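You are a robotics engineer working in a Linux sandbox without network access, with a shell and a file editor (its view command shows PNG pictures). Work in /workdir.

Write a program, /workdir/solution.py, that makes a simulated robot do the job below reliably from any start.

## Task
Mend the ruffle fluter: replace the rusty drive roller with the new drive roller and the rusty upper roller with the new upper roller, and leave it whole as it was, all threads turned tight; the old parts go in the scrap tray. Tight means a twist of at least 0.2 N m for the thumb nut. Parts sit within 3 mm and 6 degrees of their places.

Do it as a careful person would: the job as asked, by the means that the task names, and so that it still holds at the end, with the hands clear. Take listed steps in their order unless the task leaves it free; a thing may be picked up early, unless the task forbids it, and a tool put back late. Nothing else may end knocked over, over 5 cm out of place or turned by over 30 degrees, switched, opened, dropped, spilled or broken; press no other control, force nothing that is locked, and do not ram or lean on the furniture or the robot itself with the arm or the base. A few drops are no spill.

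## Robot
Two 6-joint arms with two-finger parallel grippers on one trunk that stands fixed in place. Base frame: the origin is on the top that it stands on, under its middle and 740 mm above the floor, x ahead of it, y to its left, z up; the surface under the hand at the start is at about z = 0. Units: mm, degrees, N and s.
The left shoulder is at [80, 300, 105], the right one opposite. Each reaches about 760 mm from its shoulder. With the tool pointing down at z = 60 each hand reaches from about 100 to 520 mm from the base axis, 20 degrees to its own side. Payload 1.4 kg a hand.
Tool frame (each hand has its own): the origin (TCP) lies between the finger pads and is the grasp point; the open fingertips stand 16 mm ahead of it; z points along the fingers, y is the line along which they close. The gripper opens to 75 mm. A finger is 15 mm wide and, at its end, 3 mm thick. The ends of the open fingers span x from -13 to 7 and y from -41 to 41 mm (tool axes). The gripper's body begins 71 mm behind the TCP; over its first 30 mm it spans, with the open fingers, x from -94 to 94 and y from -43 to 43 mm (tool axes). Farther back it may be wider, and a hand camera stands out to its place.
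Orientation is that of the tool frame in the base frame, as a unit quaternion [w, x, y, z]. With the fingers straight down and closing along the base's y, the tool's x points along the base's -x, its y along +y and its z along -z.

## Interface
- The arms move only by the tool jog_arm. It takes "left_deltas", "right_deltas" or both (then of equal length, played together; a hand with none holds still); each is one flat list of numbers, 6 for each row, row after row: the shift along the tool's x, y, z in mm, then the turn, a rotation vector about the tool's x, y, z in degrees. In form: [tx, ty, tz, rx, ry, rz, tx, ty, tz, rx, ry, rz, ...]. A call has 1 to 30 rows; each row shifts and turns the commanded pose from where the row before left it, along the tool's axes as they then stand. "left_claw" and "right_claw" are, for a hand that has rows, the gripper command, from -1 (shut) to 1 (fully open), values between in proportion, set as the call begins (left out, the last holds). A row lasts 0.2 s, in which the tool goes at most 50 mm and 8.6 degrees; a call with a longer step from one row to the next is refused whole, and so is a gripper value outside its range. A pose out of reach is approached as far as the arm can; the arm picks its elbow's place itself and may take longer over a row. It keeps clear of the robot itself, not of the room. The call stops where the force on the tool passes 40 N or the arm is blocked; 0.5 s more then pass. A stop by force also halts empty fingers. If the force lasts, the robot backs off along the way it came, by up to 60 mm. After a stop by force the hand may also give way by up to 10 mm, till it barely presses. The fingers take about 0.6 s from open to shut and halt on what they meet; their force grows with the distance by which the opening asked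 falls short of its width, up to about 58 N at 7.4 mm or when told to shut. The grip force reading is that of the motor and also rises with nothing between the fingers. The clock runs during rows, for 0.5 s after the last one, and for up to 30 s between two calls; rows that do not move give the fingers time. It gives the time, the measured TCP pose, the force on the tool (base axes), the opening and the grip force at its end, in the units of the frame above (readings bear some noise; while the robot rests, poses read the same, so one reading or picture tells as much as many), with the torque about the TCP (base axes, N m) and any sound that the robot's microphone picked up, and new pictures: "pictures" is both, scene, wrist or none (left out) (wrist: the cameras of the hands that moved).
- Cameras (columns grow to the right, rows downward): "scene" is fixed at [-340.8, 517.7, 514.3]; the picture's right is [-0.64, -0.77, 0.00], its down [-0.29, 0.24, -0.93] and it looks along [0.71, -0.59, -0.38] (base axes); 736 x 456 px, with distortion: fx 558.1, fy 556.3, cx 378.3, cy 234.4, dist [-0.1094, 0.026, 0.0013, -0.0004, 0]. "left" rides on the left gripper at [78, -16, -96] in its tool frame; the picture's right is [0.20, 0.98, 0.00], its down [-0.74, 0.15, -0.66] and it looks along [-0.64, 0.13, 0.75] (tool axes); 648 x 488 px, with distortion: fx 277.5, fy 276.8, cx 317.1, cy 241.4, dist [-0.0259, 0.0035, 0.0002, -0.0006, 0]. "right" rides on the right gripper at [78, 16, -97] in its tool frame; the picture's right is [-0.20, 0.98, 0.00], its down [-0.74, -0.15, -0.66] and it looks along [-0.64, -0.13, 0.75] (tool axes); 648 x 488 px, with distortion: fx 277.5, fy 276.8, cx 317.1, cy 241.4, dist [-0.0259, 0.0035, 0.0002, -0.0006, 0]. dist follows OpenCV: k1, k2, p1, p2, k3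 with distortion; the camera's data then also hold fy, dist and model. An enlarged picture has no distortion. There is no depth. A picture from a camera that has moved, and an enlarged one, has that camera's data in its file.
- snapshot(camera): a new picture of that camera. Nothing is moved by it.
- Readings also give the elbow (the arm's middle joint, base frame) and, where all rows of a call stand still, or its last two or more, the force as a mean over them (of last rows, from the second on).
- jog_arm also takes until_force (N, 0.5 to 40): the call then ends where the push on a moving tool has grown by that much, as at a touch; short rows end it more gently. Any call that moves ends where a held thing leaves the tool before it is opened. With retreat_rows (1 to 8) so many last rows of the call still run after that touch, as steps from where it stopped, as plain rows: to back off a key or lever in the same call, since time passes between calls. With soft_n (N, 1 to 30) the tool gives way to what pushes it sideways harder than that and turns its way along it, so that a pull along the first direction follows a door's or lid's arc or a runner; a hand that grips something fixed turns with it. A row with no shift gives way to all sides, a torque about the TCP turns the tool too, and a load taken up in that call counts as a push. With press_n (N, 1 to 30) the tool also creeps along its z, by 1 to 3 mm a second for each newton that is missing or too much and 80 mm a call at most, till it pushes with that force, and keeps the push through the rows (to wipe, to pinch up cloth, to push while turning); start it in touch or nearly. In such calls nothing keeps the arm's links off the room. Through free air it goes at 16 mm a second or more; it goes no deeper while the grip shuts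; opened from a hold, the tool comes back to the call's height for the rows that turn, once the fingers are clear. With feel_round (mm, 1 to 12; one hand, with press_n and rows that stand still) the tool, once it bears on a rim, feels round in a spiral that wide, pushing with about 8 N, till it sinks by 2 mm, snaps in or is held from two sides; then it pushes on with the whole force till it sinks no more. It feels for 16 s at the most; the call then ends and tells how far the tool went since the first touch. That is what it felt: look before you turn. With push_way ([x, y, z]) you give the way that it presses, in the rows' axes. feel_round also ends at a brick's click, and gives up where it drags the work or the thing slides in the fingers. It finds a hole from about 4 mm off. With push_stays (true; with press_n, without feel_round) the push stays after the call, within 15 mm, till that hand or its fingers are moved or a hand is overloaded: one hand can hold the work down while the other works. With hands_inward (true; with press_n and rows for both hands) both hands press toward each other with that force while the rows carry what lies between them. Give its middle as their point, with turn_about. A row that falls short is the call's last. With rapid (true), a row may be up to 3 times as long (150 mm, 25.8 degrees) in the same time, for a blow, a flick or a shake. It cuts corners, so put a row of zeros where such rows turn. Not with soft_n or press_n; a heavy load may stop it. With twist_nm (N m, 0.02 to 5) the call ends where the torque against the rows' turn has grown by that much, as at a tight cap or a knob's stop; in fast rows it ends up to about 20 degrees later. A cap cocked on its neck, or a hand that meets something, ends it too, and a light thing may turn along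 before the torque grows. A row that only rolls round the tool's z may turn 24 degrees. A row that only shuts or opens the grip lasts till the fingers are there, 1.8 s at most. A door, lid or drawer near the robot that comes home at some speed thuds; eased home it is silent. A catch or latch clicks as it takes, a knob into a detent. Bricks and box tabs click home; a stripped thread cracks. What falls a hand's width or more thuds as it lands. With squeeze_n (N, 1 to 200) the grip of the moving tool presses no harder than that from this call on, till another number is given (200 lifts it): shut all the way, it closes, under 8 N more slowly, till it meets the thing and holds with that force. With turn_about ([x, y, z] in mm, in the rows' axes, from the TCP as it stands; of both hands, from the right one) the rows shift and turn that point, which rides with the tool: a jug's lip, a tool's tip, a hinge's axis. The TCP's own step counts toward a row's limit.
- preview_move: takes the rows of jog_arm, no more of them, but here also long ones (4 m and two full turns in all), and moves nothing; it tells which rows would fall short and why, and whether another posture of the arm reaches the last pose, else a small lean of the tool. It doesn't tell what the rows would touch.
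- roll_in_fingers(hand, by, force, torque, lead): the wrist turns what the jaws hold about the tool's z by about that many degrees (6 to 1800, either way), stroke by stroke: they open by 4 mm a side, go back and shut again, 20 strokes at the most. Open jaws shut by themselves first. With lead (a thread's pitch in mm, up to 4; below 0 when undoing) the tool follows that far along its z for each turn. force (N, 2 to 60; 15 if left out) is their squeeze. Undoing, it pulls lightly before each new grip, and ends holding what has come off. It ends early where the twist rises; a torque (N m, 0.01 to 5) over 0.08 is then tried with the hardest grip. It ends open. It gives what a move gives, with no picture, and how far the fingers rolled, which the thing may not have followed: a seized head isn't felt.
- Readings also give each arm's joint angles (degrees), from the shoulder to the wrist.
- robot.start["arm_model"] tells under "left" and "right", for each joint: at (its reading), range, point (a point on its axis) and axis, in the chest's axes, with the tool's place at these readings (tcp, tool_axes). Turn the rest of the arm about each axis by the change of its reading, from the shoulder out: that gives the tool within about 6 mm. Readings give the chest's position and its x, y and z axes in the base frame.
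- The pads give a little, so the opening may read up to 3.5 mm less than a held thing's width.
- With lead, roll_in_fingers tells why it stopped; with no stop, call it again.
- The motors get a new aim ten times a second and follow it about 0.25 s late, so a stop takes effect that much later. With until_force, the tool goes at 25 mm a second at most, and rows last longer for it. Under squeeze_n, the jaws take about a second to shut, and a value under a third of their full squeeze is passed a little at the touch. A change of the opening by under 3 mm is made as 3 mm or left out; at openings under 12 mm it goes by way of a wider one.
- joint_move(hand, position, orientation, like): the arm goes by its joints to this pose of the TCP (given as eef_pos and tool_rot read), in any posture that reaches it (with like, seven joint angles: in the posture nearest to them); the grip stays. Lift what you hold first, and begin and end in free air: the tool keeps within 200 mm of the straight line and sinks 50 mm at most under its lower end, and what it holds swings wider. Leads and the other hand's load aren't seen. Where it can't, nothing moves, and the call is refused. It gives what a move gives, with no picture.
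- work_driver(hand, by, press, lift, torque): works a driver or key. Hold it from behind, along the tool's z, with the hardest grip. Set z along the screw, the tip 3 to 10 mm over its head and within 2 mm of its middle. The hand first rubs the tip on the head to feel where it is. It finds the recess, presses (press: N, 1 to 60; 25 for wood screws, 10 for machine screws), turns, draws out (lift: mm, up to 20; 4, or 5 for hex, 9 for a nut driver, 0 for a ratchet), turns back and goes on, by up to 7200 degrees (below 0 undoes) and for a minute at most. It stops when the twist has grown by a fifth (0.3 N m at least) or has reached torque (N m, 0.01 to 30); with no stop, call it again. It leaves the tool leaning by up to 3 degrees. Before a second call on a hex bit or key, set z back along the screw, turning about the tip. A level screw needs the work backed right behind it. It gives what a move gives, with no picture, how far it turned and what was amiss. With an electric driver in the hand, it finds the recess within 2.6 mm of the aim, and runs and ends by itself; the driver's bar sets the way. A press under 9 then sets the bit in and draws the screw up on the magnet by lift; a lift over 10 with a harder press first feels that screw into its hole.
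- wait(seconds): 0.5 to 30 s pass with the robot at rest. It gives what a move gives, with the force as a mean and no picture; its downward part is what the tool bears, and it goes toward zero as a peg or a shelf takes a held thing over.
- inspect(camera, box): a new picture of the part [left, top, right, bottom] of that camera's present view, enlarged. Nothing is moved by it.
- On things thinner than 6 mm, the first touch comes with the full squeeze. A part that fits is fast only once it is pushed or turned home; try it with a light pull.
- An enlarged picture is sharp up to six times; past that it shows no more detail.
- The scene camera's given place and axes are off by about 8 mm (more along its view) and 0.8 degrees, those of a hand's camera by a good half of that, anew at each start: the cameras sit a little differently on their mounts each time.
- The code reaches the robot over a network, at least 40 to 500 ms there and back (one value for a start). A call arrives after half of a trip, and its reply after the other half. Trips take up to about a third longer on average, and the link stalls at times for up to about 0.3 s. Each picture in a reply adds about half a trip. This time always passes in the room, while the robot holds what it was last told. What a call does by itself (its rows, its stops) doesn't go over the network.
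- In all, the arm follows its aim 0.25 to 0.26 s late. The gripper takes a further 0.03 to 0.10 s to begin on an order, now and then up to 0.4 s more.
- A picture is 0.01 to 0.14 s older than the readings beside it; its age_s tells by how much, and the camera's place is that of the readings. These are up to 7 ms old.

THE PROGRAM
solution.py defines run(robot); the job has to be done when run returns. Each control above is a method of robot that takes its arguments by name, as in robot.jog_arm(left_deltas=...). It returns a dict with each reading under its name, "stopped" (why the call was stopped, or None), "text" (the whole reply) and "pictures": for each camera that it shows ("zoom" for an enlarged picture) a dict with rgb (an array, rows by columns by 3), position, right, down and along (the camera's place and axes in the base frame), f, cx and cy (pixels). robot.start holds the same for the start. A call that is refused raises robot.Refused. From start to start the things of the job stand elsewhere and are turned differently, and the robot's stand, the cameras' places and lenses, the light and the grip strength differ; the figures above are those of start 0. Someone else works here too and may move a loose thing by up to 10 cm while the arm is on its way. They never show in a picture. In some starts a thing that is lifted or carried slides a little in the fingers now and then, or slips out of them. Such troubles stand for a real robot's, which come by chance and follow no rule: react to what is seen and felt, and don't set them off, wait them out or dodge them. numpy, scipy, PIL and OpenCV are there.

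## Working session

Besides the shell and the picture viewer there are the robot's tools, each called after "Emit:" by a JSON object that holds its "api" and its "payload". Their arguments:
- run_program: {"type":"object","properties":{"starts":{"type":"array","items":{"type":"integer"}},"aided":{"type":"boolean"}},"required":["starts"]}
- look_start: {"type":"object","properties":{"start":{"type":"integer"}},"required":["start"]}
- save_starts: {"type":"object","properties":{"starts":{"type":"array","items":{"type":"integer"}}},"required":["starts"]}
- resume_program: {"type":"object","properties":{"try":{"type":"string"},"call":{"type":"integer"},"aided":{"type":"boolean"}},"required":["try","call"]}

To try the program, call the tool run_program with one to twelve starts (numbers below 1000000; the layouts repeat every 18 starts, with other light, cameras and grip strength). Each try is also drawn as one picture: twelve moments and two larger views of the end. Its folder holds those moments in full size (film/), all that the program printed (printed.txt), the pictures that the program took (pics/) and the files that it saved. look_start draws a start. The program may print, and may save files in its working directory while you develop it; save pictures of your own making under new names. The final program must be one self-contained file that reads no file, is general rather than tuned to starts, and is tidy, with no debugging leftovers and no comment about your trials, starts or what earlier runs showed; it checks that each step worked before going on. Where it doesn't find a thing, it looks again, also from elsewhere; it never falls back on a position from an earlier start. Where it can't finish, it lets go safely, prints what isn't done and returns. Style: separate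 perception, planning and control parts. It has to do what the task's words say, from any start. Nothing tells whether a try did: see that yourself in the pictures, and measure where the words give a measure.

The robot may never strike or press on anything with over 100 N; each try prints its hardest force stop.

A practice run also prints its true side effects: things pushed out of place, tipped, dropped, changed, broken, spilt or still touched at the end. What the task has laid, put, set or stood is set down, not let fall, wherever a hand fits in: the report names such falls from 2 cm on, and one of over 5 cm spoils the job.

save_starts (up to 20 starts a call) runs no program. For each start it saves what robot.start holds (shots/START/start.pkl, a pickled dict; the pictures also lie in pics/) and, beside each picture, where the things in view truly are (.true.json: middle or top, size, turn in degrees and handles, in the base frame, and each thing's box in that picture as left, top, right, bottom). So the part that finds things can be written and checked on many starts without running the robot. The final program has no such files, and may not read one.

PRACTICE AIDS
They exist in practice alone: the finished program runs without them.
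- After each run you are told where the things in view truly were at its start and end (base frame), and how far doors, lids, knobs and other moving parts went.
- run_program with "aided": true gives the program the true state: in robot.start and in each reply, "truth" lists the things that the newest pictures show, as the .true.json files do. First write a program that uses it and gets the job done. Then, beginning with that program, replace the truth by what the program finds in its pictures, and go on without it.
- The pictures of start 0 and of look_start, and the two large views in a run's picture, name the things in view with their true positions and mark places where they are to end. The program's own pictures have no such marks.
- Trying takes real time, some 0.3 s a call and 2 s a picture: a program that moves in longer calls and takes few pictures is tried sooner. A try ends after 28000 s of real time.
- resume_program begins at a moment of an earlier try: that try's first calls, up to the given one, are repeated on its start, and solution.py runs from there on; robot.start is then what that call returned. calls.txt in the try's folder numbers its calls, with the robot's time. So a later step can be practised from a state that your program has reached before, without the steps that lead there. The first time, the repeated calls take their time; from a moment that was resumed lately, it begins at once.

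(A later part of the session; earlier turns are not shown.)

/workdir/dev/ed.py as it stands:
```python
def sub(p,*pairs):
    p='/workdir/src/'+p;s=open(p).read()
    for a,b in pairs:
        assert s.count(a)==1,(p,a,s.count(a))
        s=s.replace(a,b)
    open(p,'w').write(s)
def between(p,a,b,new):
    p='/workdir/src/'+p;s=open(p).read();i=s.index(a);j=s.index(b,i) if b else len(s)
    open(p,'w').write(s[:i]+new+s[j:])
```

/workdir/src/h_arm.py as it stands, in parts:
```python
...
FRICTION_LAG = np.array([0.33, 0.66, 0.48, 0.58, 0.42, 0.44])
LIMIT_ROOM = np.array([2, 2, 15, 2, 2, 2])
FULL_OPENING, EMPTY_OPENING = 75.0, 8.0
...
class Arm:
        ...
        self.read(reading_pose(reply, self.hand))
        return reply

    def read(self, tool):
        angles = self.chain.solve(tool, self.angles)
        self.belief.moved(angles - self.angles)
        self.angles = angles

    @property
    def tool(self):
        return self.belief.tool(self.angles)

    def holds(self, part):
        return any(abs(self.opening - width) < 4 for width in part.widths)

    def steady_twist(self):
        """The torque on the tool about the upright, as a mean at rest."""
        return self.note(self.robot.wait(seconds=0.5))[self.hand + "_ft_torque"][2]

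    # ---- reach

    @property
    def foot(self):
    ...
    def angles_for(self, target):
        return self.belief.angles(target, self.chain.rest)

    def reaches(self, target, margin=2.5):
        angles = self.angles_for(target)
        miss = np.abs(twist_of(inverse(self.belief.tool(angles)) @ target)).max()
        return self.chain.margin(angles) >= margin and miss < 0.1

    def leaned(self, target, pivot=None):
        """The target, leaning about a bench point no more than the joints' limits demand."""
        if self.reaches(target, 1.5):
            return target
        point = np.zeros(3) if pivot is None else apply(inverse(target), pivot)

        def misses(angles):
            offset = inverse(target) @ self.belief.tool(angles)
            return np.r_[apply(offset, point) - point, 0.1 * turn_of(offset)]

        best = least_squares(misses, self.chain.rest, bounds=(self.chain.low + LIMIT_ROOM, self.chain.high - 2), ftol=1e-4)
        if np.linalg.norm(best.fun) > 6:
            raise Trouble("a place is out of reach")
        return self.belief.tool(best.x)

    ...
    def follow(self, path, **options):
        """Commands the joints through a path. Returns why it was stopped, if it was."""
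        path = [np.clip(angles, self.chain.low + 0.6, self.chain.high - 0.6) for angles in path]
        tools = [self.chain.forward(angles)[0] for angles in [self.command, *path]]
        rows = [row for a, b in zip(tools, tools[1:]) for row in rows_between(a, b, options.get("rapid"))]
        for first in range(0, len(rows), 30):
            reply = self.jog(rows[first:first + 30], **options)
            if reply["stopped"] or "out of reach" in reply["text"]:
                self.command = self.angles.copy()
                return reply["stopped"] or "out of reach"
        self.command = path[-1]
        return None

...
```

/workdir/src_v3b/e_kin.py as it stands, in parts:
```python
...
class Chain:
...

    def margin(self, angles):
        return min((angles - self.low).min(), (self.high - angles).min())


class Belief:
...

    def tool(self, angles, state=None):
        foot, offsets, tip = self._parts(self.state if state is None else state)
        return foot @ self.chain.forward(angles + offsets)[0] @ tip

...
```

```bash
cd /workdir/dev && python3 - <<'E'
from ed import *
sub('e_kin.py',('''
    def margin(self, angles):
        return min((angles - self.low).min(), (self.high - angles).min())
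''',''),
('''    def tool(self, angles, state=None):''','''    @property
    def limits(self):
        """The joints' limits as readings: an offset brings one of a joint's stops nearer."""
        offsets = self.state[:6]
        return self.chain.low + np.maximum(-offsets - 1, 0), self.chain.high - np.maximum(offsets - 1, 0)

    def tool(self, angles, state=None):'''))
sub('h_arm.py',("LIMIT_ROOM = np.array([2, 2, 15, 2, 2, 2])","LIMIT_ROOM = np.array([4, 4, 15, 4, 4, 4])"),
('''    def reaches(self, target, margin=2.5):
        angles = self.angles_for(target)
''','''    def reaches(self, target, margin):
        angles, (low, high) = self.angles_for(target), self.belief.limits
'''),("return self.chain.margin(angles) >= margin and","return min(*(angles - low), *(high - angles)) >= margin and"),
("if self.reaches(target, 1.5):","if self.reaches(target, 3):"),
("        best = least_squares(misses, self.chain.rest, bounds=(self.chain.low + LIMIT_ROOM, self.chain.high - 2), ftol=1e-4)\n",
"        low, high = self.belief.limits\n        best = least_squares(misses, self.chain.rest, bounds=(low + LIMIT_ROOM, high - 3.5), ftol=1e-4)\n"),
("        path = [np.clip(angles, self.chain.low + 0.6, self.chain.high - 0.6) for angles in path]\n","        path = np.clip(path, *self.belief.limits + np.array([[0.6], [-0.6]]))\n"))
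E
cd ..; W=175 dev/lg.sh runs/027_start34/log.txt | sed -n '176,215p' | grep -v "fit[0-9]" ; grep -n "^> \|^>> \|!!\|= sight" runs/027_start34/log.txt | sed -n '1,60p' | cut -c1-150
```

```text
  #114 t245.5 {'rapid': True,  (13, [10.9, 11.5, -7.2, -29.3, 1.2, -178.6])} -> p[235.1, -27.1, 141.8] F[1.6, -6.3, 1.4] M[-0.07, 0.04, -0.05] op24.6 g54.2  
>>>>> pulls_off left
  #115 t246.6 { (2, [-0.5, -7.9, -8.3, 0.1, 0.2, 0.1])} -> p[235.2, -27.3, 142.1] F[-6.8, 7.2, -6.1] M[-0.71, -0.34, 0.04] op24.8 g54.0  
  #116 t247.4 { (1, [4.4, 5.3, 12.2, -1.8, 0.7, 0.5])} -> p[234.4, -28.0, 141.5] F[-1.7, 1.4, 0.3] M[-0.05, -0.03, 0.05] op25.0 g54.2  
>>>>> regrip left left thumb nut [-21.7, 75.1, 135.4, 86.0, 149.0, -6.8] 90 -90 False
  #117 t248.5 {'left_claw': 0.60,  } -> p[234.9, -27.7, 141.6] F[2.3, -2.2, 1.0] M[0.0, 0.01, -0.01] op59.8 g0.1  
  #118 t251.9 {'rapid': True,  (13, [8.3, -7.4, -1.2, 30.8, 0.3, 178.1])} -> p[237.4, -26.2, 139.7] F[4.4, -8.1, 2.7] M[0.02, -0.06, 0.06] op59.8 g0.1  
  #119 t253.2 {'left_claw': -1.0,  } -> p[237.1, -27.3, 139.9] F[4.1, -4.6, 1.1] M[0.17, 0.09, 0.04] op24.6 g53.6  
  #120 t256.5 {'rapid': True,  (13, [11.2, 11.3, -7.1, -29.3, 1.4, -178.7])} -> p[236.2, -27.0, 143.1] F[1.7, -3.9, 0.1] M[-0.04, 0.01, -0.05] op24.6 g53.9  
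>>>>> pulls_off left
  #121 t258.4 { (2, [-1.4, -9.6, -9.2, 0.5, 0.0, -0.0])} -> p[240.3, -33.0, 160.8] F[-0.2, -0.8, -0.1] M[-0.01, -0.02, 0.01] op0.0 g41.3 stopped in row 2 (left hand): the held
!! pulls_off a part slipped from the left hand call 121
>> free_hand
  #122 t259.1 { } -> p[240.3, -32.9, 160.7] F[-0.3, -0.1, -0.2] M[0.0, -0.01, 0.03] op0.0 g41.9 stopped in row 1 (left hand): the held thing left the tool; the commanded pose 
  #123 t260.3 { (2, [-3.2, -1.3, -22.2, 5.1, 0.6, 0.0])} -> p[241.0, -33.1, 179.0] F[-0.7, -0.4, -1.3] M[-0.03, -0.02, 0.0] op0.0 g42.0  
  #124 t261.5 {'left_claw': 0.19,  } -> p[241.5, -33.1, 179.1] F[1.8, -2.6, 1.5] M[0.05, 0.01, 0.03] op45.4 g0.1  
  #125 t262.4 { (1, [-0.1, 0.2, -1.2, -0.8, 0.1, 0.1])} -> p[240.9, -32.3, 181.0] F[-4.4, 4.8, -5.4] M[-0.07, -0.06, 0.01] op45.4 g0.1  
>> take_off left thumb nut
>>> pick left thumb nut ([-120.0, 190.0, 0.0, 0.0, 0.0, 0.0])
>>>> reach_for left thumb nut ([-120.0, 190.0, 0.0, 0.0, 0.0, 0.0])
  = transfer (left,[-0.7, 1.1, 40.4, 86.0, 149.0, -6.8],[-120.0, 190.0, 0.0, -0.0, -0.0, 0.0],True)
  #126 t263.5 {'left_claw': 0.21,  } -> p[241.1, -32.5, 185.1] F[-1.6, 3.1, -3.2] M[-0.03, -0.03, 0.02] op45.4 g0.0  
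  #127 t267.2 { (14, [5.9, 11.0, -2.9, 9.5, 3.3, 90.1])} -> p[238.7, -28.9, 187.3] F[0.2, 1.0, -1.5] M[0.06, -0.01, 0.03] op45.4 g0.0  
  = spot left thumb nut False [-21.0, 74.0, 101.0, -0.0, 0.0, 0.0]  err[-7.0, 12.0, -0.0] tilt41 
!! expect the left thumb nut is not where it was call 129
>> free_hand
  #130 t273.0 { (1, [3.0, 1.9, -3.2, -0.5, 0.0, -0.8])} -> p[238.9, -28.7, 187.5] F[0.3, 1.6, -0.5] M[-0.03, -0.01, 0.02] op45.4 g0.1  
  #131 t273.8 {'left_claw': 0.21,  } -> p[238.8, -28.8, 187.4] F[0.9, 0.3, 0.0] M[-0.04, -0.02, 0.0] op45.4 g0.1  
  #132 t274.7 { (1, [0.0, -0.0, -0.0, -0.0, 0.0, 0.0])} -> p[238.8, -28.8, 187.4] F[-0.2, 1.0, -0.9] M[-0.02, 0.0, -0.01] op45.4 g0.1  
>> take_off left thumb nut
>>>> search left thumb nut [-21.0, 74.0, 101.0, -0.0, 0.0, 0.0]
>>>>> look_for left thumb nut right [-33.1, 29.7, 190.0, -82.2, 152.1, 5.7]
>>>>>>> withdraw left
  #133 t280.1 { (23, [233.1, 404.8, -21.8, -7.1, 9.6, -60.4])} -> p[268.9, 395.0, 173.5] F[-1.8, -2.7, -1.4] M[0.03, -0.03, 0.03] op45.4 g0.1  
  #134 t281.0 {'right_claw': 1.0,  } -> p[269.8, -401.0, 170.7] F[0.5, -0.2, -0.3] M[0.04, 0.02, 0.0] op75.0 g0.0  
  #135 t285.9 { (21, [-125.6, 347.1, -10.0, -6.0, -10.1, -55.6])} -> p[228.5, -68.0, 187.7] F[0.5, -0.3, -0.5] M[-0.08, 0.09, 0.0] op75.0 g0.1  
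1:>> find_fluter
23:>> survey
36:  = sight scrap tray [1.4, -288.7, 13.7] [0.3, -289.6, -0.2, -0.5, 0.3, -0.3]  err[0.4, 0.5, -0.2] tilt0 
47:  = sight cradle [7.2, 290.1, 20.8] [7.7, 288.9, 0.7, -0.2, -0.2, 35.3]  err[-1.3, 2.0, 0.2] tilt0 
72:  = sight new drive roller [-19.0, 258.4, 36.2] [-24.7, 266.1, 35.6, -0.3, -0.2, 35.2]  err[-2.2, 2.3, 0.7] tilt90 
86:  = sight new upper roller [42.0, 312.9, 35.7] [41.8, 313.1, 35.7, -0.2, -0.2, 35.4]  err[-0.2, 3.1, 0.7] tilt90 
88:>> take_off left thumb nut
187:!! pulls_off a part slipped from the left hand call 121
188:>> free_hand
193:>> take_off left thumb nut
202:!! expect the left thumb nut is not where it was call 129
203:>> free_hand
207:>> take_off left thumb nut
249:  = sight left thumb nut [-12.3, 53.7, 118.0] [-21.0, 74.0, 101.0, -0.0, 0.0, 0.0]  err[-7.0, 12.0, -0.0] tilt41 
288:  = sight left thumb nut [-12.5, 53.4, 117.9] [-12.6, 53.3, 101.0, -0.0, 0.0, -0.0]  err[1.5, -8.7, -0.0] tilt41 
298:!! expect the left thumb nut is not where it was call 151
299:>> free_hand
303:>> take_off left thumb nut
345:  = sight left thumb nut [39.4, 124.1, 32.5] [-12.6, 53.3, 101.0, -0.0, 0.0, -0.0]  err[1.5, -8.7, -0.0] tilt41 
386:  = sight left thumb nut [-11.9, 44.8, 100.1] [-18.3, 59.9, 95.7, 43.6, 65.8, -56.8]  err[2.1, -17.2, -17.9] tilt41 
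396:!! expect the left thumb nut is not where it was call 174
397:>> free_hand
401:>> take_off left thumb nut
441:  = sight left thumb nut [39.5, 127.6, 32.5] [-18.3, 59.9, 95.7, 43.6, 65.8, -56.8]  err[2.1, -17.2, -17.9] tilt41 
482:  = sight left thumb nut [-12.6, 43.7, 100.1] [-17.2, 59.3, 95.7, 47.8, 63.8, -62.3]  err[1.5, -18.5, -17.9] tilt41 
492:!! expect the left thumb nut is not where it was call 196
493:>> free_hand
497:>> take_off left thumb nut
538:  = sight left thumb nut [40.3, 128.7, 32.5] [-17.2, 59.3, 95.7, 47.8, 63.8, -62.3]  err[1.5, -18.5, -17.9] tilt41 
579:  = sight left thumb nut [-12.9, 43.0, 100.1] [-17.2, 59.3, 95.7, 47.8, 63.8, -62.3]  err[1.5, -18.5, -17.9] tilt41 
610:  = sight left thumb nut [-11.4, 58.9, 111.9] [-11.4, 58.9, 95.0, 0.0, 0.0, 0.0]  err[2.6, -3.1, -6.0] tilt41 
620:!! expect the left thumb nut is not where it was call 227
621:>> free_hand
625:>> take_off left thumb nut
667:  = sight left thumb nut [51.3, 152.2, 11.2] [64.1, 162.3, 6.7, 89.3, 30.9, -116.4]  err[65.2, 90.2, -106.9] tilt41 
669:>> take_off right thumb nut
780:>> take_off yoke
804:!! set_down the yoke does not get down call 330
805:>> free_hand
827:>> take_off yoke
829:>> scrap rusty upper roller
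868:>> scrap rusty drive roller
909:>> fit new drive roller
958:>> fit new upper roller
1005:>> fit yoke
1065:>> screw_on left thumb nut
1075:!! expect the left thumb nut is not where it was call 489
1076:>> free_hand
1080:>> screw_on left thumb nut
1100:  = sight left thumb nut [-84.3, -28.8, 11.1] [-87.5, -44.9, 6.7, -51.0, 62.1, 66.5]  err[-0.3, -3.8, -5.9] tilt180 
1113:!! expect the left thumb nut is not where it was call 505
1114:>> free_hand
1118:>> screw_on left thumb nut
1140:  = sight left thumb nut [-84.2, -25.7, 17.0] [-84.2, -25.6, 34.0, 44.7, -174.3, 0.0]  err[-0.2, -0.6, 0.0] tilt180 
1194:  = sight left thumb nut [-118.3, 95.3, 11.1] [-128.5, 82.4, 6.7, -33.6, 69.6, 43.8]  err[-1.3, -0.7, 0.1] tilt75 
1245:  = sight left thumb nut [-118.6, 99.4, 17.0] [-118.6, 99.5, -0.0, 0.0, 0.0, -27.1]  err[-1.6, -0.5, -0.0] tilt0 
1435:>> screw_on right thumb nut
1585:>> check
1601:  = sight scrap tray [-0.2, -292.4, 14.6] [0.2, -292.4, -0.1, -0.6, 0.2, -0.2]  err[0.2, -2.2, -0.1] tilt0 
1613:  = sight rusty upper roller [30.6, -300.9, 18.3] [30.4, -300.7, 17.8, 0.2, 0.9, 164.3]  err[-0.6, -2.7, -0.2] tilt90 
```

```bash
cd /workdir && wc -l src/*.py && ls dev && cat src/a_geom.py src/b_models.py
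```

```text
  114 src/a_geom.py
  152 src/b_models.py
  318 src/c_vision.py
  208 src/d_scene.py
   96 src/e_kin.py
  185 src/f_eye.py
  193 src/g_plan.py
  199 src/h_arm.py
  412 src/i_job.py
   13 src/z_run.py
 1890 total
Ts.pkl
Ts2.pkl
arm0.py
base.py
bundle.py
chk.py
common.py
cov.pkl
debug.py
dims0.py
dims1.py
e1.py
e10.py
e11.py
e2.py
e3.py
e4.py
e5.py
e6.py
e7.py
e8.py
e9.py
ed.py
errs.pkl
fing0.py
fing1.py
job.py
jumps.py
lg.sh
lib.py
mk.sh
mont.py
reach.py
shades.pkl
t1.py
t10.py
t11.py
t12.py
t13.py
t14.py
t15.py
t16.py
t17.py
t18.py
t19.py
t2.py
t20.py
t21.py
t22.py
t23.py
t24.py
t25.py
t26.py
t27.py
t28.py
t29.py
t3.py
t4.py
t5.py
t6.py
t7.py
t8.py
t9.py
tr.py
vis0.py
x1.py
x2.py
x3.py
x4.py
x5.py
x6.py
"""Mends the ruffle fluter: both rusty rollers go to the scrap tray, the new ones take their places.

Lengths are in mm and angles in degrees. Poses are 4x4 matrices. The bench frame is that of the
bolted-down fluter: origin under its middle, y along the rollers (the knob at -y), z up.
"""
from collections import namedtuple
from contextlib import suppress
from functools import lru_cache, partial
from itertools import islice

import cv2
import numpy as np
from scipy.optimize import least_squares
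from scipy.spatial.transform import Rotation


class Trouble(Exception):
    """A step did not work."""


# ================================================================ geometry

def turn(degrees):
    """Rotation matrix of a rotation vector."""
    return cv2.Rodrigues(np.radians(np.asarray(degrees, float)))[0]


def turn_of(matrix):
    """Rotation vector of a rotation matrix or a pose."""
    return np.degrees(Rotation.from_matrix(matrix[:3, :3]).as_rotvec())


def angle_of(matrix):
    return np.linalg.norm(turn_of(matrix))


def pose(at=(0, 0, 0), rotation=None):
    result = np.eye(4)
    result[:3, 3] = at
    if rotation is not None:
        result[:3, :3] = rotation
    return result


def inverse(p):
    return pose(-p[:3, :3].T @ p[:3, 3], p[:3, :3].T)


def apply(p, points):
    return np.asarray(points, float) @ p[:3, :3].T + p[:3, 3]


def from_twist(twist):
    return pose(twist[:3], turn(twist[3:]))


def twist_of(p):
    return np.r_[p[:3, 3], turn_of(p)]


def adjoint(p):
    """Carries small twists from the frame of a pose to its parent frame."""
    r = p[:3, :3]
    return np.block([[r, np.radians(np.cross(p[:3, 3], r.T).T)], [np.zeros((3, 3)), r]])


def flat(x, y, z=0.0, yaw=0.0):
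    return pose((x, y, z), turn((0, 0, yaw)))


def raised(p, height):
    return pose((0, 0, height)) @ p


def yaw_of(p):
    return np.degrees(np.arctan2(-p[0, 1], p[1, 1]))


def unit(vector):
    return vector / (np.linalg.norm(vector, axis=-1, keepdims=True) + 1e-12)


def angle_between(a, b):
    return np.degrees(np.arccos(np.clip(unit(a) @ unit(b), -1, 1)))


def swing(a, b):
    """The least rotation that brings direction a to direction b."""
    return turn(unit(np.cross(a, b)) * angle_between(a, b))


def grid(*ticks):
    """Rows of all combinations of the given coordinates; the last one changes fastest."""
    return np.stack(np.meshgrid(*ticks, indexing="ij"), -1).reshape(-1, len(ticks)).astype(float)


def box_corners(low, high):
    return grid(*zip(low, high))


def spread(*deviations):
    """Covariance of independent errors."""
    return np.diag(np.square(np.array(deviations, float)))


def hand_down(at, yaw=0.0, lean=0.0, toward=None):
    """Tool pose with the fingers down, leaning so that they point toward an azimuth.

    At yaw 0 the jaws close along y and the camera looks along +x.
    """
    azimuth = np.radians(yaw if toward is None else toward)
    leaning = turn(lean * np.array([np.sin(azimuth), -np.cos(azimuth), 0]))
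    return pose(at, leaning @ turn((0, 0, yaw)) @ np.diag([-1.0, 1.0, -1.0]))


# ================================================================ perception: what things look like

COLOURS = {
    "table": (130, 128, 115), "black": (32, 32, 32), "red": (125, 25, 28), "brass": (135, 98, 25),
    "steel": (175, 175, 170), "rust": (78, 38, 26), "rusty knob": (50, 26, 22),
    "wood": (155, 103, 52), "blue": (38, 75, 125), "mirror": (175, 175, 170),
}
MATERIALS = list(COLOURS)


def shade(rgb):
    """Log brightness and two log chroma channels: steps in them hardly depend on the light."""
    log = np.log(np.asarray(rgb, np.float32) + 12)
    return np.stack([log.mean(-1), 1.5 * (log[..., 0] - log[..., 1]), log[..., 1] - log[..., 2]], -1)


SHADES = shade(list(COLOURS.values()))
DARK = 4.35

Solid = namedtuple("Solid", "round pose half material bevel")


def block(xs, ys, zs, material, bevel=0.5):
    spans = np.array([xs, ys, zs], float)
    return Solid(False, pose(spans.mean(1)), np.ptp(spans, axis=1) / 2, MATERIALS.index(material), bevel)


def peg(x, y, zs, diameter, material):
    """An upright cylinder."""
    half = np.array([diameter, diameter, np.ptp(zs)]) / 2
    return Solid(True, pose((x, y, np.mean(zs))), half, MATERIALS.index(material), 0)


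def shaft(ys, diameter, material):
    """A cylinder on the y axis."""
    return peg(0, 0, ys, diameter, material)._replace(pose=pose((0, np.mean(ys), 0), turn((90, 0, 0))))


def placed(solids, where):
    return [solid._replace(pose=where @ solid.pose) for solid in solids]


def corners_of(solid):
    return apply(solid.pose, box_corners(-solid.half, solid.half))


def bottom_of(solid):
    steepness = np.abs(solid.pose[2, :3])
    if solid.round:
        steepness[:2] = np.hypot(*steepness[:2]), 0
    return solid.pose[2, 3] - steepness @ solid.half


def gaps(points, solids):
    """How far each point is from the nearest solid; below 0 inside one."""
    least = np.full(len(points), np.inf)
    for solid in solids:
        local = np.abs(apply(inverse(solid.pose), points))
        if solid.round:
            local[:, 0], local[:, 1] = np.hypot(local[:, 0], local[:, 1]), 0
        beyond = local - solid.half
        least = np.minimum(least, np.linalg.norm(np.maximum(beyond, 0), axis=1) + np.minimum(beyond.max(1), 0))
    return least


STUDS = {"left": (-21, 74), "right": (21, -74)}
BASE_TOP, POST_TOP, PLATE_TOP, STUD_TOP = 15.5, 89, 95, 107
NUT_HEIGHT = 34


def frame_shape():
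    solids = [block((-49.7, 49.7), (-99.7, 99.7), (0, BASE_TOP), "black", 2.5)]
    for end in (-1, 1):
        ys = (61 * end, 85 * end)
        solids += [block((-30, 30), ys, (15, 47), "black"),
                   block((-30, -5.5), ys, (47, POST_TOP), "black"),
                   block((5.5, 30), ys, (47, POST_TOP), "black"),
                   block((-12, 12), (95 * end, 121.8 * end), (0, 6.5), "black"),
                   peg(0, 112 * end, (6.5, 9), 9, "steel")]
    return solids + [peg(x, y, (POST_TOP, STUD_TOP), 6, "steel") for x, y in STUDS.values()]


def yoke_shape():
    """Origin: the middle of the plane that its feet stand on."""
    solids = [block((-7.8, 7.8), (-68, 68), (12.5, 24), "red", 1.5)]
    for end in (-1, 1):
        solids += [block((-30, 30), (61.5 * end, 85 * end), (0, 6), "red"),
                   block((-8, 8), (63 * end, 72 * end), (6, 18), "red", 1)]
    return solids


def nut_shape():
    """Origin: the mouth of its thread."""
    return [peg(0, 0, (0, 24), 13.8, "brass"), peg(0, 0, (24, NUT_HEIGHT), 25.2, "brass")]


def roller_shape(material, knob):
    """Origin: the middle of the fluted barrel. A steel roller's end faces mirror what lies under them."""
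    solids = [shaft((-58.8, 58.8), 27.8, material), shaft((-60.2, 60.2), 24.8, material),
              shaft((60, 84.4), 10, material), shaft((-92 if knob else -84.4, -60), 10, material)]
    if knob:
        solids.append(shaft((-104, -92), 44.5, knob))
    if material == "steel":
        solids += [shaft((60.2 * end, 60.25 * end), 24.9, "mirror") for end in (-1, 1)]
        solids += [shaft((84.95 * end, 85 * end), 8.4, "mirror") for end in (1, -1)[:1 if knob else 2]]
    return solids


def cradle_shape():
    solids = [block((-75, 75), (-100, 100), (0, 8), "wood")]
    for end in (-1, 1):
        ys = (66 * end, 80 * end)
        solids.append(block((-59, 59), ys, (8, 30), "wood"))
        solids += [block((x - 3, x + 3), ys, (30, 37), "wood") for x in (-49, -31, 31, 49)]
    return solids


def tray_shape():
    solids = [block((-108, 108), (-123, 123), (0, 4), "blue")]
    for end in (-1, 1):
        solids += [block((105 * end, 110 * end), (-120, 120), (0, 30), "blue", 1.5),
                   block((-105, 105), (120 * end, 125 * end), (0, 30), "blue", 1.5)]
    return solids


# The outline of the finger at +y as its camera sees it, with y counted from its pad.
FINGER_OUTLINE = np.array([(7.9, 19.2, -45), (7.3, 6.5, -12.9), (6.7, 2, 14.8), (5.4, -0.2, 15.2),
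                           (-4.2, -0.4, 14.8), (-16.5, -0.4, 1), (-36, 0, -22)])
FINGER_HULLS = [np.array([(8, 0, 16), (8, 2.5, 16), (-5, 0, 16), (-5, 2.5, 16), (8, 0, -13), (8, 7, -13),
                          (-30, 0, -13), (-30, 7, -13)]),
                np.array([(8, 0, -13), (8, 7, -13), (-30, 0, -13), (-30, 7, -13), (9, 0, -65), (9, 29, -65),
                          (-94, 0, -55), (-94, 35, -55)])]
GRIPPER_HULL = grid((-94, 8), (-75, 75), (-68, -105))


def on_finger(points, side, opening):
    return (points + (0, opening / 2, 0)) * (1, side, 1)


@lru_cache(None)
def hand_points(opening):
    """Points on the fingers, the gripper's body, the camera and the wrist, in the tool frame."""
    levels, backs, thicknesses = (-60, -45, -13, 16), (-94, -68, -29, -5), (30, 19, 7, 3)
    finger = []
    for z in (16, 11, 5, -3, -13, -24, -36, -48, -60):
        back, thickness = np.interp(z, levels, backs), np.interp(z, levels, thicknesses)
        finger.append(grid(np.linspace(back, 7, 2 + int((7 - back) / 12)), (0, thickness), z))
    body = grid(np.linspace(-94, 8, 7), np.linspace(-43, 43, 5), (-71, -105))
    camera = grid((35, 65, 95), (-33, 0, 33), (-79, -113))
    wrist = [apply(flat(-44, 0, 0, yaw), grid(30, 0, (-130, -165, -200, -240))) for yaw in range(0, 360, 45)]
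    return np.vstack([on_finger(np.vstack(finger), side, opening) for side in (-1, 1)] + [body, camera, *wrist])
```

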